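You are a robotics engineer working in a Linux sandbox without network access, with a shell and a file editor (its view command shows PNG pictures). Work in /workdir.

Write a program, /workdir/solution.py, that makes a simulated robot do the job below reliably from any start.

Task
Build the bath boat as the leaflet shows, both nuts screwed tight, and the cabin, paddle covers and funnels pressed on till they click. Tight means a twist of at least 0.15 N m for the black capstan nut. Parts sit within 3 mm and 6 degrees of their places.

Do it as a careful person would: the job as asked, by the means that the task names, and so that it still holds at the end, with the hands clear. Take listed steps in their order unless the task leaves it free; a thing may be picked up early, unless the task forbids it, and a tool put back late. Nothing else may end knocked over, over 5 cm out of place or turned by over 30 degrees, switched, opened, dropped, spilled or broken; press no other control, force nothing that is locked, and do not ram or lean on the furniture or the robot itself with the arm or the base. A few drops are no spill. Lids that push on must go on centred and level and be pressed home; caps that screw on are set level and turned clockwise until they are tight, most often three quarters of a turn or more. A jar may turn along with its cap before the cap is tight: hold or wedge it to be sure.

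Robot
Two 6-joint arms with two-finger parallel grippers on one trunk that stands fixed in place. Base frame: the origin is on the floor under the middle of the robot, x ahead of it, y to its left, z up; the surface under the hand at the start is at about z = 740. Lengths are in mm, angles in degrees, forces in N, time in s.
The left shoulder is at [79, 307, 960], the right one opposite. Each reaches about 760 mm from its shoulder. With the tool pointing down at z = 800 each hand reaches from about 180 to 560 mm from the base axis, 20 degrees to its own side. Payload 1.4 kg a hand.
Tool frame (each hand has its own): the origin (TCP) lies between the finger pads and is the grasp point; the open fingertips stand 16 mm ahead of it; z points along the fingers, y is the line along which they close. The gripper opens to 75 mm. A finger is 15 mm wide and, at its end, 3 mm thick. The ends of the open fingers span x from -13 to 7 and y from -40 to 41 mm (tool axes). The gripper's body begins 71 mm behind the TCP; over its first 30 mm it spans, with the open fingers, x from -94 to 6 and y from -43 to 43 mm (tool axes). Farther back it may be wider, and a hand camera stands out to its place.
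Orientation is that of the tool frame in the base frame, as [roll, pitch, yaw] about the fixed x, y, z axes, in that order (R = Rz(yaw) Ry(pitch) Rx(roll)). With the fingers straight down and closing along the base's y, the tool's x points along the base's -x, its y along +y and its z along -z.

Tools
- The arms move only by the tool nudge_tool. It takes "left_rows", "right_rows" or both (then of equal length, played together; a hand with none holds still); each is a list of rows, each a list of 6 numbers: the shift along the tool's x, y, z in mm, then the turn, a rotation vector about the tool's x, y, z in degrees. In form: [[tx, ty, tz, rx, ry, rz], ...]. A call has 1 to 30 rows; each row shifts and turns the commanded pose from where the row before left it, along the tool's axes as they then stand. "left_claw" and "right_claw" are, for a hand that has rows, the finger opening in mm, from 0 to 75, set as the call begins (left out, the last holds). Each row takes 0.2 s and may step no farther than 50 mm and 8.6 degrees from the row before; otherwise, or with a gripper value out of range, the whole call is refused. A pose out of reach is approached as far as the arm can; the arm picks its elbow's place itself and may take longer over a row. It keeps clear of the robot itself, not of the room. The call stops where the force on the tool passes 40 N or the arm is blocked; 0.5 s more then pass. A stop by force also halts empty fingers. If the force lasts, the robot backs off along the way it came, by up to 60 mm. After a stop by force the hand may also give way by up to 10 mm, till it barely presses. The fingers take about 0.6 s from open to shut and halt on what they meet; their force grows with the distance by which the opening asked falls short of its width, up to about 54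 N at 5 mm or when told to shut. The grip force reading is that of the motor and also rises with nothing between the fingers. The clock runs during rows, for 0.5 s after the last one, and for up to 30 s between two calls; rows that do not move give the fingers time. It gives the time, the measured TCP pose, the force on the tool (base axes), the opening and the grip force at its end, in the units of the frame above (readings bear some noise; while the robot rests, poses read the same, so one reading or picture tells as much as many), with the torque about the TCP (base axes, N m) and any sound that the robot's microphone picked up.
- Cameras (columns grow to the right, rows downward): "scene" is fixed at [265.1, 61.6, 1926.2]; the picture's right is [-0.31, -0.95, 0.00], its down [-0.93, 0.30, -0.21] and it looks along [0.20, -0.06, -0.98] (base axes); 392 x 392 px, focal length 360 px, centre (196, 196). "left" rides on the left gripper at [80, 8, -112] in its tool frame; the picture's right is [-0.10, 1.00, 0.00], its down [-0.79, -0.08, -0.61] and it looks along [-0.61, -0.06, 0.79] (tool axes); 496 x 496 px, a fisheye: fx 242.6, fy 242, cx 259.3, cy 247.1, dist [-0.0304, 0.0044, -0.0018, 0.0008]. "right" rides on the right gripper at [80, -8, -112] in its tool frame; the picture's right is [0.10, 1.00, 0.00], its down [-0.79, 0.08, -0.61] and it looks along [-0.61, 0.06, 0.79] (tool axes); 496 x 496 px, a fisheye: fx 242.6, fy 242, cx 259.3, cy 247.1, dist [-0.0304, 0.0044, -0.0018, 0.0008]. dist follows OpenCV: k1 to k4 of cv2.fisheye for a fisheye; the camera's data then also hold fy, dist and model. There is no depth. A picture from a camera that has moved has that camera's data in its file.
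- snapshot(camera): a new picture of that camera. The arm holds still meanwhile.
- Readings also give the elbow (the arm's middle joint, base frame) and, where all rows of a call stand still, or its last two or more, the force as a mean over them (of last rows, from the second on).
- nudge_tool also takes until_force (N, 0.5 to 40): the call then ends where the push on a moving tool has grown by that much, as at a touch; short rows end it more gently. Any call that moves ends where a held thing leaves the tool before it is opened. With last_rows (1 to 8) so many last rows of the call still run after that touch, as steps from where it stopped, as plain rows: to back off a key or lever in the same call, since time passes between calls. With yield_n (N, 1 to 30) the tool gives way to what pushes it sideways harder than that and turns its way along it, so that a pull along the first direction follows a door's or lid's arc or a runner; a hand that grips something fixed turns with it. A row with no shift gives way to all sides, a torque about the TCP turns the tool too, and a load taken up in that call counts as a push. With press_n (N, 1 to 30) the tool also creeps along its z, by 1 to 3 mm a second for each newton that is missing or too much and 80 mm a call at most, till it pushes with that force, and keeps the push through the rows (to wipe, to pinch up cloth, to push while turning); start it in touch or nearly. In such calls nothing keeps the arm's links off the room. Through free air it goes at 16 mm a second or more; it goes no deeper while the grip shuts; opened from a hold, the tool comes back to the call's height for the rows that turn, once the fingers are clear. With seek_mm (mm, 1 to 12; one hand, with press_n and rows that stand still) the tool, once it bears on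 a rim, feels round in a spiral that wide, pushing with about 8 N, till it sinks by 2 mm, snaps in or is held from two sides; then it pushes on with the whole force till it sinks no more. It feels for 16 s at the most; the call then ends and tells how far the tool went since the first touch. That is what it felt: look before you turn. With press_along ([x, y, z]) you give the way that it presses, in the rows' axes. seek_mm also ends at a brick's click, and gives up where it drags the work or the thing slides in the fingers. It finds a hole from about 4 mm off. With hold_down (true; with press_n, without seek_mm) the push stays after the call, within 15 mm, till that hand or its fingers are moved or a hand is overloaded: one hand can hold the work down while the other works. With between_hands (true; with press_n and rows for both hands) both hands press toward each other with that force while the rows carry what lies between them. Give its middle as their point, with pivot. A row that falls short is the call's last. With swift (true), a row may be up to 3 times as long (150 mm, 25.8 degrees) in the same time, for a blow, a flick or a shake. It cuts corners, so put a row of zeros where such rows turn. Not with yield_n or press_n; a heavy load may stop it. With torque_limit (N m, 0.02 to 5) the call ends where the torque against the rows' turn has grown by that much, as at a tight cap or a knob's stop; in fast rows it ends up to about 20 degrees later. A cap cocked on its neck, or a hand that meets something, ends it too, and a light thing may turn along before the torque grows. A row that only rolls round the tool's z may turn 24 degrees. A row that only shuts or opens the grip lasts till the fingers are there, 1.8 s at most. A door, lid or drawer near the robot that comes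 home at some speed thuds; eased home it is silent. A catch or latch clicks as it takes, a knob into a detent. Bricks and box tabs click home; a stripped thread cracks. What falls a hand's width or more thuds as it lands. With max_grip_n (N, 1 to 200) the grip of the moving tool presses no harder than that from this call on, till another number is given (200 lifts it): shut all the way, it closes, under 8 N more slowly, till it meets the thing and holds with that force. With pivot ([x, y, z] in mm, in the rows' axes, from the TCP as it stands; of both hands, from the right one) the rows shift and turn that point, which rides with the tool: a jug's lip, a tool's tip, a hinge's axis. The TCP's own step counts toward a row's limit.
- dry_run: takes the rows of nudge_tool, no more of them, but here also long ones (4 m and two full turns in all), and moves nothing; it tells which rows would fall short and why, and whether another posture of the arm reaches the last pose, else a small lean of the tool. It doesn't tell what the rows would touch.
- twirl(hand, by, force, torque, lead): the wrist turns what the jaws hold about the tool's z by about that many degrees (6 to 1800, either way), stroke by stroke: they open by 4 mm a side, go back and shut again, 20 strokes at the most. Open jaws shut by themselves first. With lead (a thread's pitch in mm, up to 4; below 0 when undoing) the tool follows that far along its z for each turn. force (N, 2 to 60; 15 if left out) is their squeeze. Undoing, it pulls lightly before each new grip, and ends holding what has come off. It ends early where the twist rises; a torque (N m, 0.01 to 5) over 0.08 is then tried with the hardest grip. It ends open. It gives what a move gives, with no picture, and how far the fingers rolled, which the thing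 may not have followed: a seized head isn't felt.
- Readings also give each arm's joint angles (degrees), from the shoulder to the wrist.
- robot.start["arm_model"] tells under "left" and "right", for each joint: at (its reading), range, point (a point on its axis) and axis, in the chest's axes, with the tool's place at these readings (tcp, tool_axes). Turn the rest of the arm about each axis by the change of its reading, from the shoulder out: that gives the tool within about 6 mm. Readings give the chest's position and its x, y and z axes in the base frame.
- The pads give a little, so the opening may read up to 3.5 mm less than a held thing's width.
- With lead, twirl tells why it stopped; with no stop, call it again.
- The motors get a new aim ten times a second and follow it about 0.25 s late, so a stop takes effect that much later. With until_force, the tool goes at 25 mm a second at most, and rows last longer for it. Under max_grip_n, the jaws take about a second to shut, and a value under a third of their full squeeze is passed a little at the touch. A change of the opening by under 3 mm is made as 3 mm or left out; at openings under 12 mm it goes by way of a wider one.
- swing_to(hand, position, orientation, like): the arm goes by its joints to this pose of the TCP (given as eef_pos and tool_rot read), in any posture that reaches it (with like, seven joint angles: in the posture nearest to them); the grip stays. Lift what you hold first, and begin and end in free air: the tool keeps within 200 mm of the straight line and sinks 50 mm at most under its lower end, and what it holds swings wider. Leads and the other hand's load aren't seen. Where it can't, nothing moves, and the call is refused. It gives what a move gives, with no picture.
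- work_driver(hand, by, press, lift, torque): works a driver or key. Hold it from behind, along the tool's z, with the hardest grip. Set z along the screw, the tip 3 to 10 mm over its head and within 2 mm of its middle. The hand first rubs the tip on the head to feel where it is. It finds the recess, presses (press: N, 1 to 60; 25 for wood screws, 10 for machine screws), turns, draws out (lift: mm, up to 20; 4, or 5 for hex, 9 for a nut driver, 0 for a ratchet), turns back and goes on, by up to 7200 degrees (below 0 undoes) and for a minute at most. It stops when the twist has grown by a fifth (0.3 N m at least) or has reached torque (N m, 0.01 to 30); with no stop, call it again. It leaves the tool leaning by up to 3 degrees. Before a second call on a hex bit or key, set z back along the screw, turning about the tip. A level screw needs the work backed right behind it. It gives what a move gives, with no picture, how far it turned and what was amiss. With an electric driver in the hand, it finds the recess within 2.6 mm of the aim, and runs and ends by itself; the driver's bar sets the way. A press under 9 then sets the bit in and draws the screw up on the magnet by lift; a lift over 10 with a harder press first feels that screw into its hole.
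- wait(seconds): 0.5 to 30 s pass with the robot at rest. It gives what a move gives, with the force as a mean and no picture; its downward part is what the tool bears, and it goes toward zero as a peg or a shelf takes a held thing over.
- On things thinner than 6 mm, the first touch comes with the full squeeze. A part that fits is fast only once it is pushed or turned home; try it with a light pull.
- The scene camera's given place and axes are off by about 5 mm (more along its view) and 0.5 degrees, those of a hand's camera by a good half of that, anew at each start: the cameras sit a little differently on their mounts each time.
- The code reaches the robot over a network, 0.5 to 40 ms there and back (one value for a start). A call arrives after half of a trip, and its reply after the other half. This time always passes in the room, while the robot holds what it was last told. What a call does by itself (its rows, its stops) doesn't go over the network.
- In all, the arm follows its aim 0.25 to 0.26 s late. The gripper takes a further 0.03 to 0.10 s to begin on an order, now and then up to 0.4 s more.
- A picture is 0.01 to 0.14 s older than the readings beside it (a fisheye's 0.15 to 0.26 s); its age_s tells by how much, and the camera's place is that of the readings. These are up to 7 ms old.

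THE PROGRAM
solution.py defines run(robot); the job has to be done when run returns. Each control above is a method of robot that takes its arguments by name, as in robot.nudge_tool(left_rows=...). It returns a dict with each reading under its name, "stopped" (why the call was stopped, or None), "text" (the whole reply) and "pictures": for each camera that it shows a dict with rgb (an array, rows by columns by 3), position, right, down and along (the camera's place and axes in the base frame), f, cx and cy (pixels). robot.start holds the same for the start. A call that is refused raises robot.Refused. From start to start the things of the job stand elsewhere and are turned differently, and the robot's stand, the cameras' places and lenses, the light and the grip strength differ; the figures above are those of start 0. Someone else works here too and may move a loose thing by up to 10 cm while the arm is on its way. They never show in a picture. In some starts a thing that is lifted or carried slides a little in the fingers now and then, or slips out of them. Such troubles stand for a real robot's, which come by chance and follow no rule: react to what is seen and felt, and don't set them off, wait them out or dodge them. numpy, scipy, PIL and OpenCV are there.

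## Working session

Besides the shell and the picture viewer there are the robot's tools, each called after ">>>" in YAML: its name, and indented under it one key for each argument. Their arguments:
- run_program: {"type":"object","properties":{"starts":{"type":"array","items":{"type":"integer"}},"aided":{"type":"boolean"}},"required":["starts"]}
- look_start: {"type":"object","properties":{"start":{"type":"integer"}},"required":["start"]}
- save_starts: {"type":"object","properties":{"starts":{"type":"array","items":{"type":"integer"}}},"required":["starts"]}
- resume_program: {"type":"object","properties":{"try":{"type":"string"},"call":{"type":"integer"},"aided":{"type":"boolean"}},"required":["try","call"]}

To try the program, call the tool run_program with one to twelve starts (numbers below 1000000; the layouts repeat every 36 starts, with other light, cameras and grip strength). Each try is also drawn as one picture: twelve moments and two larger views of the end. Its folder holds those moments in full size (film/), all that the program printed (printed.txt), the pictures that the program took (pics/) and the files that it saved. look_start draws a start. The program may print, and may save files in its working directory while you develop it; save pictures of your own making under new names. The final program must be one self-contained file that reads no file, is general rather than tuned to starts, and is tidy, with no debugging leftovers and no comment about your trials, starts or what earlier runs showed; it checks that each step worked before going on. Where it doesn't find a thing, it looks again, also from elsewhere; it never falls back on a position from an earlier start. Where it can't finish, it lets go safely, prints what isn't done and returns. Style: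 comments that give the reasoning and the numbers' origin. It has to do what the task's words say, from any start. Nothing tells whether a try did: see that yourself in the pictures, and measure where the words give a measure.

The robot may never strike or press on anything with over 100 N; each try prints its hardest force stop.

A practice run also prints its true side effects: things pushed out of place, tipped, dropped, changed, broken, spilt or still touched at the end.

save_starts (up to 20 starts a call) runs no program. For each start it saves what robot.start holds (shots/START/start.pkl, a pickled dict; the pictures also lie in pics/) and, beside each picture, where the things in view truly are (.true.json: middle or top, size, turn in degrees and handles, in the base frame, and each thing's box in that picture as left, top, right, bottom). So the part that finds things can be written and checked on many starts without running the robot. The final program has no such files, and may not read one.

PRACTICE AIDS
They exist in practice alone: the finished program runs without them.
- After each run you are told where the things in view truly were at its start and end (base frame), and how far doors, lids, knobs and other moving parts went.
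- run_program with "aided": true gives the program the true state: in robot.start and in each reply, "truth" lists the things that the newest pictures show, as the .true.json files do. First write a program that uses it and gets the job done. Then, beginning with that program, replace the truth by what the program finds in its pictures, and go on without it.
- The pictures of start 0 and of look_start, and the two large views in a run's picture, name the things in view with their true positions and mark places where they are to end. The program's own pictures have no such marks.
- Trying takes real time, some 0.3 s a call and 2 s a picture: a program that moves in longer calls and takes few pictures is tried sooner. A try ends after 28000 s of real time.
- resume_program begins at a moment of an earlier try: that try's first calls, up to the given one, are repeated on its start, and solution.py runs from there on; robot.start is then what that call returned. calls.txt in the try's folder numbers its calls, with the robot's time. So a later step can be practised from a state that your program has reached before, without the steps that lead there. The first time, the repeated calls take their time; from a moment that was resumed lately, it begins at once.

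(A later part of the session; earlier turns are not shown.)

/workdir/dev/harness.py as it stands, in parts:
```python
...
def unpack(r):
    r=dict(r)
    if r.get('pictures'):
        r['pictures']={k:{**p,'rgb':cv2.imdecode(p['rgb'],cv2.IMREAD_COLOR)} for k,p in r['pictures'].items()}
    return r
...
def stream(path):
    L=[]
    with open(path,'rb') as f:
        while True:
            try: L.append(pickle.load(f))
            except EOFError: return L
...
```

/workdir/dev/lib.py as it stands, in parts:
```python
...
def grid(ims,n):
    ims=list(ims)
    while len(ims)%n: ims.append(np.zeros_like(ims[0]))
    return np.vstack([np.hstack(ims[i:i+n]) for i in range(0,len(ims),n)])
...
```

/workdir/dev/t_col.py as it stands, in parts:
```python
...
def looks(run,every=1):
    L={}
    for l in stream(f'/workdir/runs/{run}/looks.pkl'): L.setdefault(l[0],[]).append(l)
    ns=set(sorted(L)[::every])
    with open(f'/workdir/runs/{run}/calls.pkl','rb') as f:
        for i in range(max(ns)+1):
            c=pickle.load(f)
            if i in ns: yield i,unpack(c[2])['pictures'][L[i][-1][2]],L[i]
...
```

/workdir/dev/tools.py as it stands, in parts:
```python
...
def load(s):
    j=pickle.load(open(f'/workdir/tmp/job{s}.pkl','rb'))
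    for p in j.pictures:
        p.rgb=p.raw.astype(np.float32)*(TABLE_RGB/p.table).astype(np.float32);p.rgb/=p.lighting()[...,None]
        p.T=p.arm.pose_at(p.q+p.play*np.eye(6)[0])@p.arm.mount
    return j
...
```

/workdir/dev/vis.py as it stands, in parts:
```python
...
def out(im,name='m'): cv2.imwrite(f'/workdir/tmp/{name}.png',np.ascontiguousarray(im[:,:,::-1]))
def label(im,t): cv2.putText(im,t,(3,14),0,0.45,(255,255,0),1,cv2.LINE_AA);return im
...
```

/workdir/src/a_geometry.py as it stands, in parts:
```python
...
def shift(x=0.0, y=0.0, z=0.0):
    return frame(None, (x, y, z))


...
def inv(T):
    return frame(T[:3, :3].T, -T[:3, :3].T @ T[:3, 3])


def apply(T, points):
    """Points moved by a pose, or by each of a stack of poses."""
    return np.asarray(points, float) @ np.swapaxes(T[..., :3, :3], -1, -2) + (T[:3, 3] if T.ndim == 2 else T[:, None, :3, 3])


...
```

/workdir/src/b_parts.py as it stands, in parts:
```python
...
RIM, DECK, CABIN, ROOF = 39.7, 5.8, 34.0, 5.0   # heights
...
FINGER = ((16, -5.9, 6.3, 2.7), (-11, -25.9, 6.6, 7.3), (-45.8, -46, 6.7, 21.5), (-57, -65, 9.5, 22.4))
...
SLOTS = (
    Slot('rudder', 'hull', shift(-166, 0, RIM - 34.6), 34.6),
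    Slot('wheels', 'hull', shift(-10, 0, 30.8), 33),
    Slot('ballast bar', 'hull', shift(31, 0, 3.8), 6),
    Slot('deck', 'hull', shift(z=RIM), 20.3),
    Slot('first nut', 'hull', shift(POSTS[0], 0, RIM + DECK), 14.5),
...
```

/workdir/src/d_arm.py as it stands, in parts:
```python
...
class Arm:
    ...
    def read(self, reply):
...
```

View /workdir/tmp/m.png

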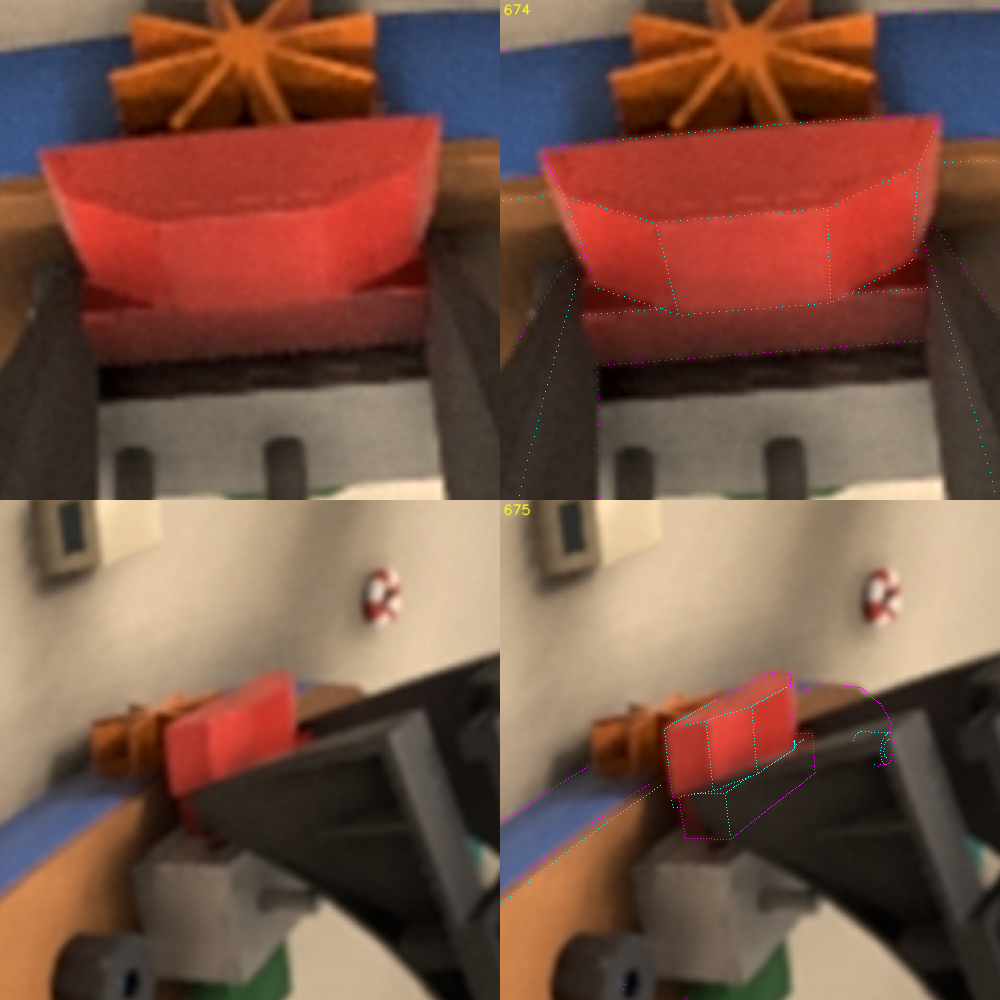

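```bash
cd /workdir/dev; export OMP_NUM_THREADS=1; ./lg 028_4 10 | grep -A8 "call 866" | tail -8; python3 fg.py 028_start4 675 703
```

```text
 vantage 80 [152 278] 0.79 243 151
 #870 see r cover 1.10/275 deck 1.15/549 hull 1.37/288
 #871 see l deck 0.85/172 hull 1.26/237 cover 1.05/131
 #873 see r cover 0.94/223 deck 1.10/260 hull 1.37/379
 #874 see l deck 0.90/179 hull 1.30/211 cover 1.03/99
 hover [0 0] [-0.8 -0.8 3.1] [-0.1 -0 -0.2] [0.8 0.4 0.7]
 down [0.3 -0.6 -4.5] [-0.5 -0 0.7]
 home [0.4 -0.2 3.6] [-1 -0.4 1.7]
675 gap to cabin 2.8581085913909448 [-36.75  22.36  32.14]
[[-0.01  1.    0.01 -4.69]
 [ 0.95  0.01 -0.32 37.3 ]
 [-0.32  0.01 -0.95 33.79]
 [ 0.    0.    0.    1.  ]]
703 gap to cabin 2.073940281267909 [-36.06  21.57  33.55]
[[-0.01  1.    0.01 -3.94]
 [ 0.95  0.01 -0.31 36.36]
 [-0.31  0.01 -0.95 35.37]
 [ 0.    0.    0.    1.  ]]
```

View /workdir/tmp/m.png

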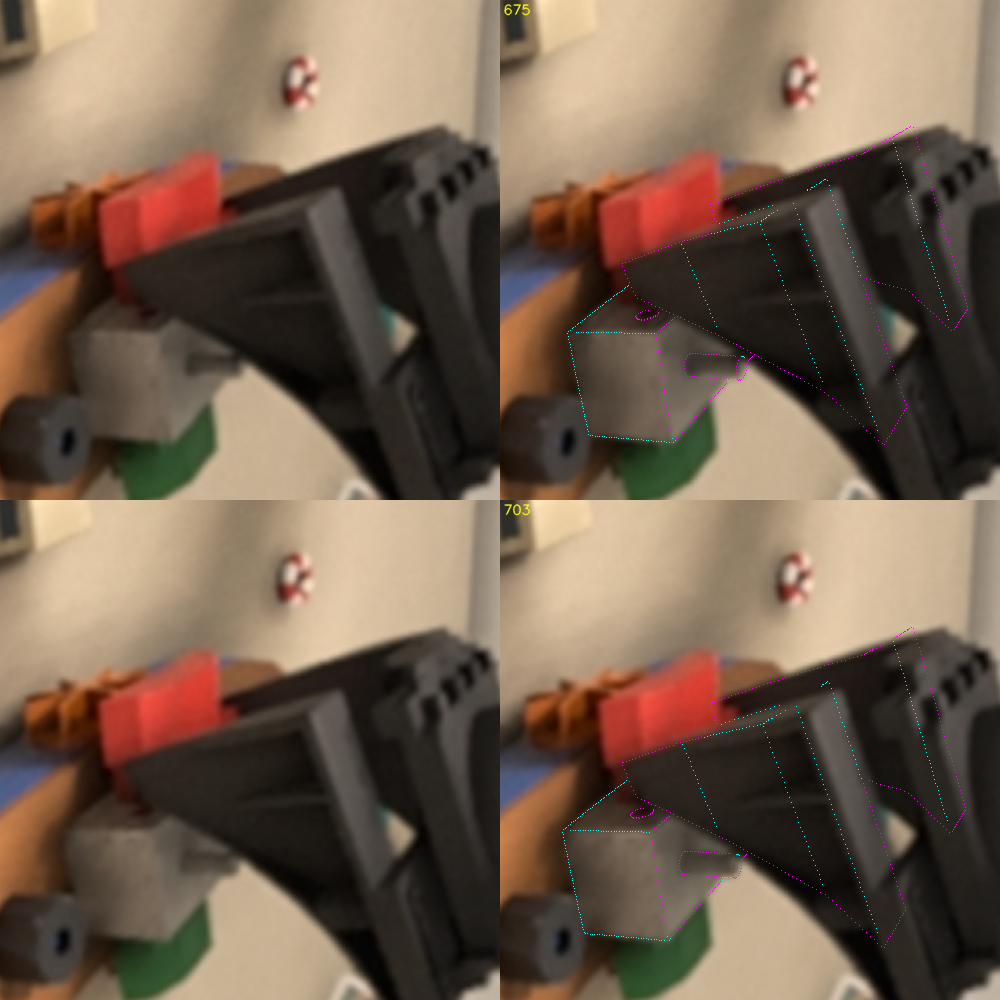

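```bash
cd /workdir/dev; cat > cg.py <<'E'
from tools import *
import glob,re
def dense(op):
    z=np.arange(16,-57,-.5);S=np.array(FINGER)[::-1]
    b,f,t=(np.interp(z,S[:,0],S[:,k]) for k in(1,2,3))
    return np.vstack([np.c_[x,s*(op/2+u*t),z] for x in(b,f) for s in(1,-1) for u in(0,1)])
for d in sorted(glob.glob(f'/workdir/runs/{sys.argv[1]}_*')):
    L=stream(d+'/looks.pkl');log=open(d+'/log.txt').read().split('\n')
    for i,l in enumerate(log):
        m=re.match(r' insert (\w+ cover) lean (\d+) call (\d+)',l)
        if not m: continue
        name,n=m[1],int(m[3]);rest=[]
        for k in log[i+1:]:
            rest.append(k)
            if 'SETBACK' in k or 'misfit' in k or 'TRUE' in k: break
        own=[x for x in L if x[0]>n and x[5]==name][0];_,T0,side,m0,op,_,_,_,_,P=own
        held=m0@P[name];slot=[s for s in SLOTS if s.part==name][0]
        tool=shift(6,0,-DECK)@slot.T@inv(held);F=apply(tool,dense(op));F=F[F[:,2]<34]
        gap=np.abs(F[:,1]).min()-19.5;sg=np.sign(tool[1,3])
        W=T0@inv(m0)
        print(d[-7:],name[:3],side[0],n,'cam out' if tool[1,0]*sg>0 else 'cam in ','lean out %3.0f'%np.degrees(np.arcsin(-tool[1,2]*sg)),'gap %.1f'%gap,'tip',apply(inv(held),(0,0,16))[1:].round(1),'x',int(W[0,3]),'downs',sum('down' in k for k in rest),rest[-1].strip()[:50])
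E
export OMP_NUM_THREADS=1; python3 cg.py 028
```

```text
_start1 gre r 648 cam out lean out  20 gap 2.2 tip [5.9 8.6] x 351 downs 0 SETBACK something is in the way of the green cover
_start1 gre r 677 cam in  lean out  20 gap 3.3 tip [11.5  5.8] x 359 downs 2 misfit 2 [-0.2 -0.6  2.   0.7  0.4  1.6]
_start1 red r 742 cam in  lean out -11 gap 8.6 tip [-0.1  7.2] x 424 downs 3 misfit 2 [ 0.3 -0.2  0.9  0.2  1.2  0. ]
start10 gre l 896 cam out lean out  19 gap 4.9 tip [ 3.5 10. ] x 358 downs 0 SETBACK something is in the way of the green cover
start10 gre l 906 cam out lean out  19 gap 4.8 tip [ 3.5 10. ] x 351 downs 1 misfit 2 [-0.1 -0.2  0.8 -0.3 -0.2  0.2]
start10 red r 950 cam in  lean out  -9 gap 3.3 tip [6.6 6.7] x 420 downs 2 misfit 2 [ 0.1  0.4  1.3  0.2  1.  -0. ]
_start2 gre l 590 cam in  lean out -13 gap 5.2 tip [2.5 6.2] x 451 downs 0 SETBACK the arm fell short
_start2 gre l 595 cam in  lean out -13 gap 5.2 tip [2.5 6.2] x 451 downs 3 misfit 2 [ 0.2 -0.2  1.3 -0.4  1.4 -0.3]
_start2 red l 654 cam out lean out  20 gap -0.2 tip [8.5 8.9] x 372 downs 24 SETBACK the red cover does not go on
_start2 red l 796 cam out lean out  19 gap 3.4 tip [4.9 9.2] x 372 downs 1 misfit 2 [ 0.1  0.3  1.1 -0.5 -0.9  0.1]
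_start3 gre l 610 cam in  lean out  -0 gap 9.2 tip [5.  6.9] x 436 downs 1 misfit 2 [ 0.3 -0.1  1.1 -0.5  1.2  0.3]
_start3 red l 667 cam out lean out  20 gap 1.6 tip [ 7.2 10.1] x 362 downs 4 misfit 2 [-0.6  0.5  1.3 -0.3 -0.9 -0.8]
_start4 gre l 592 cam in  lean out -12 gap 5.8 tip [2.7 7.9] x 440 downs 1 misfit 2 [ 0.4 -0.4  1.2 -0.2  0.8  0. ]
_start4 red l 653 cam out lean out  19 gap 0.3 tip [7.5 8. ] x 367 downs 25 SETBACK the red cover does not go on
_start4 red r 795 cam out lean out  30 gap 1.4 tip [12.2 12. ] x 367 downs 0 SETBACK something is in the way of the red cover
_start4 red r 825 cam out lean out  19 gap 2.3 tip [5.7 8.5] x 369 downs 0 SETBACK something is in the way of the red cover
_start4 red r 856 cam out lean out  20 gap 2.9 tip [5.9 9.9] x 369 downs 0 SETBACK something is in the way of the red cover
_start4 red r 866 cam out lean out  19 gap 2.4 tip [ 5.8 10. ] x 367 downs 1 misfit 2 [-0.2  0.   1.4  0.4 -0.9 -0.2]
_start6 gre l 608 cam out lean out  19 gap 4.8 tip [3.3 9.4] x 364 downs 1 misfit 2 [ 0.  -0.   1.4 -0.2 -0.6  0.1]
_start6 red l 715 cam in  lean out -12 gap 3.3 tip [4.9 5.3] x 435 downs 1 misfit 2 [ 0.2  0.6  1.4 -0.8  0.6  1.8]
_start7 gre l 774 cam out lean out  19 gap 3.1 tip [4.7 8.3] x 379 downs 1 misfit 2 [-0.3  0.2  1.2 -0.3 -0.4  0.1]
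_start7 red l 835 cam in  lean out -12 gap -0.5 tip [8.5 4.8] x 449 downs 6 misfit 2 [ 0.  -0.1  1.7 -0.2  0.9 -0. ]
_start8 gre l 708 cam in  lean out  10 gap 7.8 tip [5.8 7.9] x 346 downs 1 misfit 2 [-0.6 -0.3  1.3 -0.6  0.4 -0.1]
_start8 red l 767 cam in  lean out  10 gap 3.5 tip [11.1  8.4] x 402 downs 0 SETBACK something is in the way of the red cover
_start8 red l 778 cam in  lean out  12 gap 3.6 tip [11.   8.6] x 402 downs 0 SETBACK something is in the way of the red cover
_start8 red l 807 cam in  lean out -21 gap 0.9 tip [2.1 6.9] x 401 downs 1 SETBACK the arm fell short
```

```bash
cd /workdir; dev/lg 028_10 4 "see " | awk 'NR<28 || !/hover|down/'; echo; dev/lg 028_1 4 "see "; echo;  dev/lg 028_7 4 "see "
```

```text
== 4 ballast bar call 202
 pick ballast bar left at [243 -56] lean 0 w 17.6 skew 0 cost 1.6 call 202
 held: span 17.6 pinch [-1.6 -0 6.8] planned [0 0 8] turned [0.1 -0.6 0.9]
 insert ballast bar lean 1 call 212
 vantage 65 [27 601] 1.0 337 158
 hover [0 0] [-4.7 2.1 1.3] [0.4 0.9 -0.1] [-1.1 0.9 1.8]
 hover [0 0] [0.4 -0.8 1.1] [-0.2 -0 0.1] [-0 -0.5 -1]
 down [0.5 -0.6 1.3] [-0.1 0.3 2.6]
 hover [0 0] [0.6 -0.5 1.7] [0.1 0.2 -0] [-1.2 1.6 -1]
 down [1.7 -1.7 2.2] [1 -0.2 5]
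 hover [0 0.2] [-0.5 0.9 1.9] [0.2 -0.1 0.2] [-1.2 0.9 -0.8]
 down [0.8 -0.8 2.8] [1 -0.9 5.6]
 hover [0 0] [1.6 -0.6 4.4] [-0.3 -0.2 0.1] [-0.5 0.6 -0.5]
 hover [0 0] [0.4 -2.3 4] [-0.3 -0.2 0] [0.4 -0.4 -1]
 hover [0 0] [0.2 1 1.9] [-0.1 0.1 0] [-0.1 0.3 -0.6]
 down [0.3 1.2 0.9] [-0.7 0.7 1.8]
 hover [0 0] [-0.7 0.1 1.3] [0.1 -0.1 -0] [0.5 -0.5 -0.7]
 down [-1 0.1 1.4] [-1.4 2 2.9]
 hover [0 0] [1.6 -1.6 4.6] [-0.1 -0.3 -0.1] [-0.1 0.5 -0.7]
 hover [0 0] [-0.5 -0.3 2.5] [0.1 0 0.1] [0.1 -0.2 -0.5]
 down [0.2 -1.1 2] [-0.4 0.6 4]
 hover [0.2 0] [0.5 0.3 1.2] [-0.2 0.2 0.2] [-0.1 -0.4 -0.6]
 down [0.7 0.1 -2.3] [0.3 -0.2 0.3]
 home [0.7 0.1 4] [0.1 0.1 1.7]
 home [0.9 -0.1 5.1] [-0.5 -0.3 6.3]
 home [1.3 0.2 6] [-0.9 -0.2 9.6]
 there [0.8 0.1 4.8] [-0 -0 0.3] [1.3 -2.1 3.8]
 home [0.6 0.2 3.3] [-0.9 0.5 2.6]
 home [0.9 0.1 4.1] [-1.1 0.8 5.5]
 home [1 0 5.1] [-2 1.6 8.7]
 there [0.6 0.2 3.3] [0.1 -0.2 0.2] [1.4 -0.9 1.2]
 SETBACK the ballast bar does not go on
 insert ballast bar lean 1 call 344
 vantage 48 [24 606] 1.0 337 157
 home [-0.2 1.1 3.5] [-0.5 0.5 1.8]
 home [-0.2 1.1 4.1] [-1.8 1.9 3.9]
 home [-0.2 1.1 4.7] [-2.3 1.8 6.5]
 home [-0.2 1.1 5.6] [-2.1 1 9.3]
 there [-0.1 0.8 4.1] [0 0.2 0.1] [0 -0.4 1.9]
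 home [-0.3 -0.1 4] [-1.2 0.6 4.1]
 home [-0.1 -0.1 5] [-0.6 -0.5 7.4]
 there [-0.4 -0.1 3.9] [-2 0.3 0.3] [-0.2 0.5 2.2]
 home [-0.3 0.3 3.9] [-0.4 0.3 3.3]
 home [-0.2 0.2 4.2] [-1.2 0.6 5.4]
 home [0.2 0.4 5.1] [-1 0.1 8.5]
 there [-0.1 0.4 4.5] [0.1 0.1 -0.1] [1.2 -1.2 3.4]
 home [-0.9 0.7 3] [-0.4 0.7 2.6]
 home [-0.6 0.8 3.6] [-1.3 0.9 4.9]
 home [-0.4 0.8 4.5] [-1.3 0.8 7.5]
 there [-0.2 0.3 3.3] [-1.3 0.1 0.3] [0.8 -0.6 1.6]
 SETBACK the ballast bar does not go on
 put ballast bar at [256 -52] lean 1 call 500
 pick ballast bar right at [256 -54] lean 0 w 17.6 skew 0 cost 0.1 call 510
 held: span 17.6 pinch [0.3 -0.2 8.6] planned [0 0 8] turned [-0.1 0.3 0.1]
 insert ballast bar lean 0 call 519
 vantage 80 [24 272] 1.0 351 177
 there [-0.6 0.8 -0.7] [2.4 -0.5 -0.6] [-0.7 -0.9 -0.7]
 misfit 2 [-0.5 -0.9 0.1 -0.2 -0.8 -0.3]
 TRUE ballast bar [0.8 -0.5 0.4] yaw 0.0 tilt 0 hull [382.0, 13.0, 770.0] -100.0
 cpu 30

== 4 ballast bar call 179
 pick ballast bar left at [219 10] lean 30 w 17.6 skew 0 cost 5.4 call 179
 SETBACK the arm fell short
 pick ballast bar left at [219 9] lean 20 w 17.6 skew 0 cost 5.4 call 189
 held: span 17.7 pinch [0.3 -0.2 7.8] planned [0 0 8] turned [-0.2 -0.5 -0.1]
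 put ballast bar at [256 68] lean 20 call 203
 pick ballast bar right at [259 65] lean 0 w 17.6 skew 0 cost 0.1 call 214
 held: span 17.9 pinch [-1.2 -0.1 7.1] planned [0 0 8] turned [-0.1 -0.7 -0]
 insert ballast bar lean 1 call 223
 vantage 80 [18 587] 1.0 326 178
 hover [0 0] [-0.1 -0.7 1.5] [0.5 0.2 -0.2] [-0 -0.2 -0.7]
 down [0.3 -0.8 0.5] [-0 0.1 3.9]
 hover [0 0] [-0.8 2.4 -0.8] [4.6 -0.4 -0] [0.5 -0 2.2]
 hover [0 0] [0.5 0.8 1.4] [0.3 -0.2 -0.1] [0.1 0.2 -1.1]
 down [-1.3 -1.4 -3.6] [-0.3 -0.3 1.2]
 home [-0.9 -1.1 3.2] [-0.3 -0.4 3.8]
 home [-0.9 -1.1 3.6] [-0.6 -0.1 5.9]
 home [-0.6 -1.5 3.9] [-1.2 -0.5 7.3]
 there [-0.6 -1 2.6] [-0 0.1 -0.2] [1.2 0.4 1.7]
 misfit 2 [-0.6 -3.6 2.4 -6.5 0.9 0.8]
 SETBACK the ballast bar does not sit right
 pick ballast bar left at [378 -46] lean 7 w 17.6 skew 0 cost 0.2 call 255
 held: span 17.7 pinch [-0.7 0.2 6.6] planned [0 0 8] turned [0.2 -0.3 0.4]
 insert ballast bar lean 0 call 268
 vantage 25 [29 663] 1.0 326 156
 hover [0 0] [-1.2 1.5 0.3] [-0.1 0.5 0] [-1.5 1.6 -0]
 hover [0 0] [-1 -0.7 1] [0.5 0.1 0.2] [-1.3 1 -1.2]
 down [-0.2 -1.8 1.3] [0.3 -1.4 3.7]
 hover [0 0] [0.4 1.6 0.1] [0.3 0.4 -0] [0.1 -0.6 -0.2]
 hover [0 0] [0.4 1 1.6] [0.3 0.2 -0.1] [-2.4 2.2 -0.5]
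 down [0.8 -0.5 -2.5] [-1 0.5 -0.4]
 home [1.1 -0.9 1.7] [1 -1.2 1.9]
 home [1.1 -0.9 2.5] [-0.2 -0.4 4.7]
 home [1.4 -0.8 3.3] [-0.5 -0.7 7.2]
 there [0.8 -0.3 2.9] [0.2 0.1 -0.1] [0.5 -0.1 3.4]
 misfit 2 [0.1 -0.2 -0 0.4 -0.2 0.2]
 TRUE ballast bar [0.3 0.7 0.4] yaw -180.0 tilt 0 hull [389.0, 0.0, 770.0] -104.0
 cpu 9

== 4 ballast bar call 213
 pick ballast bar right at [292 -87] lean 0 w 17.6 skew 0 cost 0.1 call 213
 held: span 17.8 pinch [-3.5 0.5 10.1] planned [0 0 8] turned [0.5 -3 0.3]
 insert ballast bar lean 3 call 225
 vantage 80 [13 871] 1.0 306 167
 hover [0 0] [-2.4 -0.7 0.5] [0.4 0.2 -0.2] [0.2 -0.2 -0.5]
 hover [0 0] [-0.6 0 1.3] [-0.1 0.1 0.1] [0 -0.4 -0.7]
 down [0.9 1 -3.5] [-0.1 -0.2 0.4]
 home [1 1.1 2.9] [-0.5 -0.3 1.7]
 home [1 1.1 3.1] [-0.1 -0.7 3.1]
 home [1.1 1.2 4.3] [-0.5 -0.2 7.3]
 there [0.9 1.3 3.5] [0.5 -0.4 -0] [0.9 0.9 2.1]
 hover [0 0] [-0.8 -0.2 2.3] [0 0.1 0.3] [0.3 -0.2 -0.6]
 down [-0.2 -0.2 -5] [-0.3 -0.2 -0.8]
 there [-0.3 0.2 1.2] [0 -0.2 0.3] [-0.3 -0.2 -0.8]
 misfit 2 [0.2 -3.6 2.2 -6.7 -0.7 0.7]
 SETBACK the ballast bar does not sit right
 pick ballast bar left at [411 -64] lean 17 w 17.6 skew 0 cost 1.3 call 262
 held: span 17.8 pinch [0.5 0.1 10.3] planned [0 0 11] turned [-0.3 0.6 0.4]
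 insert ballast bar lean 11 call 277
 vantage 80 [39 770] 0.97 253 97
 hover [0 0] [-4.1 0.7 1.1] [0 0.5 0.2] [-0.5 0.3 1.8]
 hover [0 0] [2.4 1.2 2.2] [0 -0.1 -0.1] [-0.7 0.3 -0.6]
 hover [0 0] [-0.9 0.3 1.1] [-0 0.2 0.2] [0.2 0.2 -0.7]
 down [-1.3 0.4 1.3] [-0 1 3.4]
 hover [0 0] [-1.1 -1.3 2] [-0.2 0.3 0.1] [0.3 -1 -0.8]
 hover [0 0] [-0.3 -0.8 2.3] [-0.1 0 -0.1] [-0.2 0.2 -0.7]
 down [-0.8 -0.9 1.5] [0.8 -0.4 3.8]
 hover [0 0] [-1.6 2.4 0.3] [0.6 0.5 0] [-2.4 1.6 -0.3]
 hover [0 0] [-1.9 0.4 1.5] [-0 -0 0.1] [-0.7 1 -0.7]
 hover [0 0] [-0.6 -0.7 2] [-0.2 0 0.2] [-0.9 0.7 -0.8]
 down [-0.2 -1.4 0.8] [0.5 -0.9 2.4]
 hover [0.2 0] [0.5 -1 2.6] [0.1 -0.2 0] [-0.3 -0 -0.5]
 down [-0 -0.9 -4.3] [-0.2 0.4 -0.6]
 home [-0 -0.8 0.1] [-0.9 1.4 0.3]
 there [0.3 -1 -0.2] [-0 -0.2 0.1] [-0.9 1.4 0.3]
 misfit 2 [0.1 -0.3 -0.2 0.2 0.3 -0.4]
 TRUE ballast bar [0.3 0.8 0.4] yaw -1.0 tilt 0 hull [405.0, -10.0, 770.0] -85.0
 cpu 9
```

```bash
cd /workdir; dev/lg 028_7 4 | sed -n 2,28p | grep -E "see|hover|there"; dev/lg 028_10 4 | sed -n 2,16p | grep -E "see"; cd dev; export OMP_NUM_THREADS=1; python3 lk.py 028_start7 225:bar 232:bar 233:bar 235:bar half=75 cols=4 raw=1 N=330
```

```text
 #217 see r bar 1.07/222
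 #219 see r bar 0.95/235
 #225 see r bar 1.28/114
 #228 see r bar 1.09/122 hull 1.19/727
 #229 see l hull 1.22/569 bar! 0.29/28
 #231 see r bar 1.28/112 hull 1.05/808
 #232 see l hull 1.23/507 bar! 0.25/27
 hover [0 0] [-2.4 -0.7 0.5] [0.4 0.2 -0.2] [0.2 -0.2 -0.5]
 #234 see r bar 1.35/120 hull 1.07/785
 #235 see l hull 1.21/510 bar! 0.00/13
 hover [0 0] [-0.6 0 1.3] [-0.1 0.1 0.1] [0 -0.4 -0.7]
 #241 see r bar 1.26/116 hull 1.04/821
 #242 see l hull 1.21/499 bar! 0.00/0
 there [0.9 1.3 3.5] [0.5 -0.4 -0] [0.9 0.9 2.1]
 #244 see r bar 1.32/120 hull 1.02/796
 #245 see l hull 1.21/505 bar! 0.00/24
 #247 see r bar 1.31/120 hull 1.08/782
 #248 see l hull 1.21/506 bar! 0.00/25
 hover [0 0] [-0.8 -0.2 2.3] [0 0.1 0.3] [0.3 -0.2 -0.6]
 #206 see l bar 1.21/215
 #208 see l bar 1.15/251
 #212 see l bar 1.21/116
 #215 see l bar 1.32/121 hull 1.12/737
 #216 see r hull 1.12/460 bar 1.03/25
 #218 see l bar 1.32/124 hull 1.19/738
 #219 see r hull 1.13/400 bar! 0.00/15
 #221 see l bar 1.33/124 hull 1.24/737
 #222 see r hull 1.12/401 bar! 0.00/17Traceback (most recent call last):
  File "/workdir/dev/lk.py", line 23, in <module>
    if __name__=='__main__': main(*sys.argv[1:])
                             ~~~~^^^^^^^^^^^^^^^
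  File "/workdir/dev/lk.py", line 13, in main
    n=int(w[0]);ls=[l for l in L if l[0]==n];_,T,side,mount,op,_,_,_,_,poses=ls[-1]
                                                                             ~~^^^^
IndexError: list index out of range
```

```bash
cd /workdir/dev; export OMP_NUM_THREADS=1; python3 lk.py 028_start7 219:bar 225:bar 234:bar 235:bar half=75 cols=4 raw=1 N=330
```

```text
(no output)
```

View /workdir/tmp/m.png

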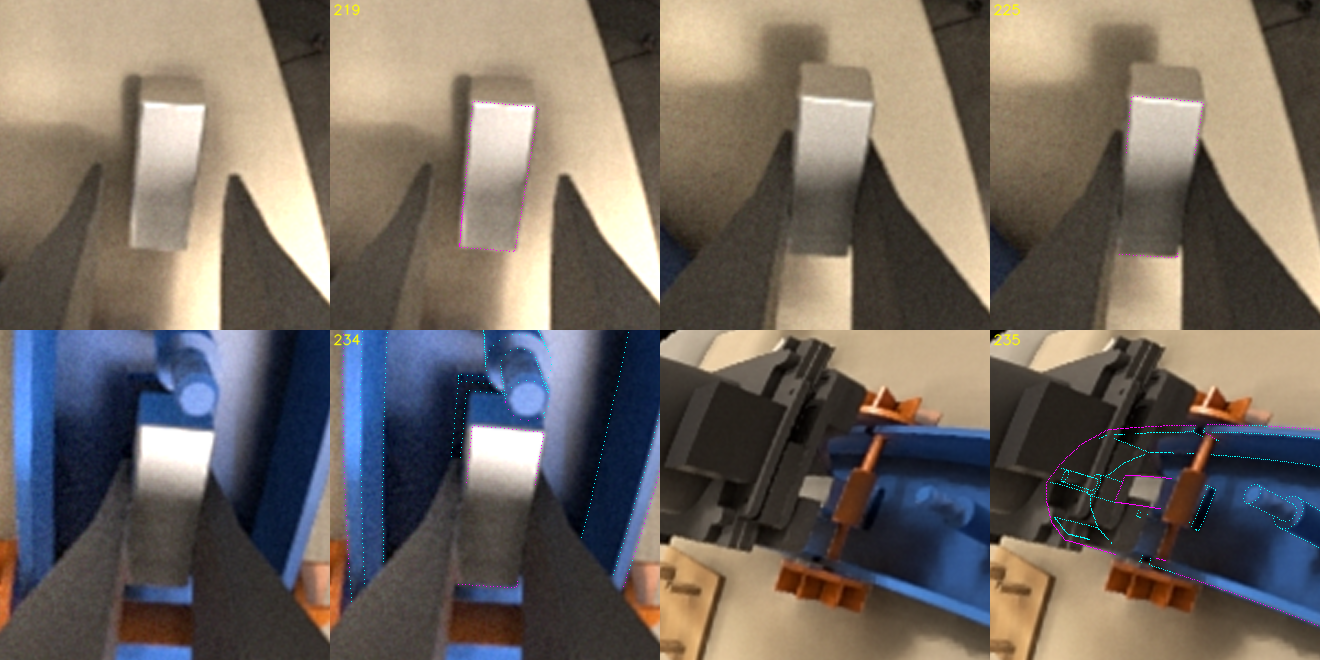

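```bash
cd /workdir; dev/lg 028_10 4 | grep -B2 -m2 there | grep see;  dev/lg 028_7 4 | grep -B6 -m1 misfit; cd dev; export OMP_NUM_THREADS=1; cat > rw.py <<'E'
# python3 rw.py RUN n... box=x0,y0,x1,y1 k=3 cols=4 : raw crops
from tools import *
run,*args=sys.argv[1:];opt=dict(a.split('=') for a in args if '=' in a);ns=[int(a) for a in args if '=' not in a];C={}
with open(f'/workdir/runs/{run}/calls.pkl','rb') as f:
    for i in range(max(ns)+1):
        c=pickle.load(f)
        if i in ns: C[i]=c
x0,y0,x1,y1=map(int,opt.get('box','0,0,496,496').split(','));k=float(opt.get('k',1))
ims=[label(cv2.resize(list(unpack(C[n][2])['pictures'].values())[0]['rgb'][y0:y1,x0:x1],None,fx=k,fy=k,interpolation=cv2.INTER_CUBIC),str(n)) for n in ns]
out(grid(ims,min(len(ims),int(opt.get('cols',4)))))
E
python3 rw.py 028_start7 225 234 241 244 247 250 box=190,150,300,290 k=2.2 cols=6
```

```text
 #261 see l bar 1.19/127 hull 1.23/735
 #262 see r hull 1.11/382 bar! 0.00/15
 #291 see l bar 1.24/128 hull 1.24/737
 #292 see r hull 1.11/384 bar! 0.00/16
 down [-0.2 -0.2 -5] [-0.3 -0.2 -0.8]
 #250 see r bar 1.29/104 hull 1.12/834
 #251 see l hull 1.23/489 bar! 0.00/0
 there [-0.3 0.2 1.2] [0 -0.2 0.3] [-0.3 -0.2 -0.8]
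 #255 see l hull 1.21/643 bar 1.40/58
 #256 see r hull 1.19/646 bar 1.20/165
 misfit 2 [0.2 -3.6 2.2 -6.7 -0.7 0.7]
```

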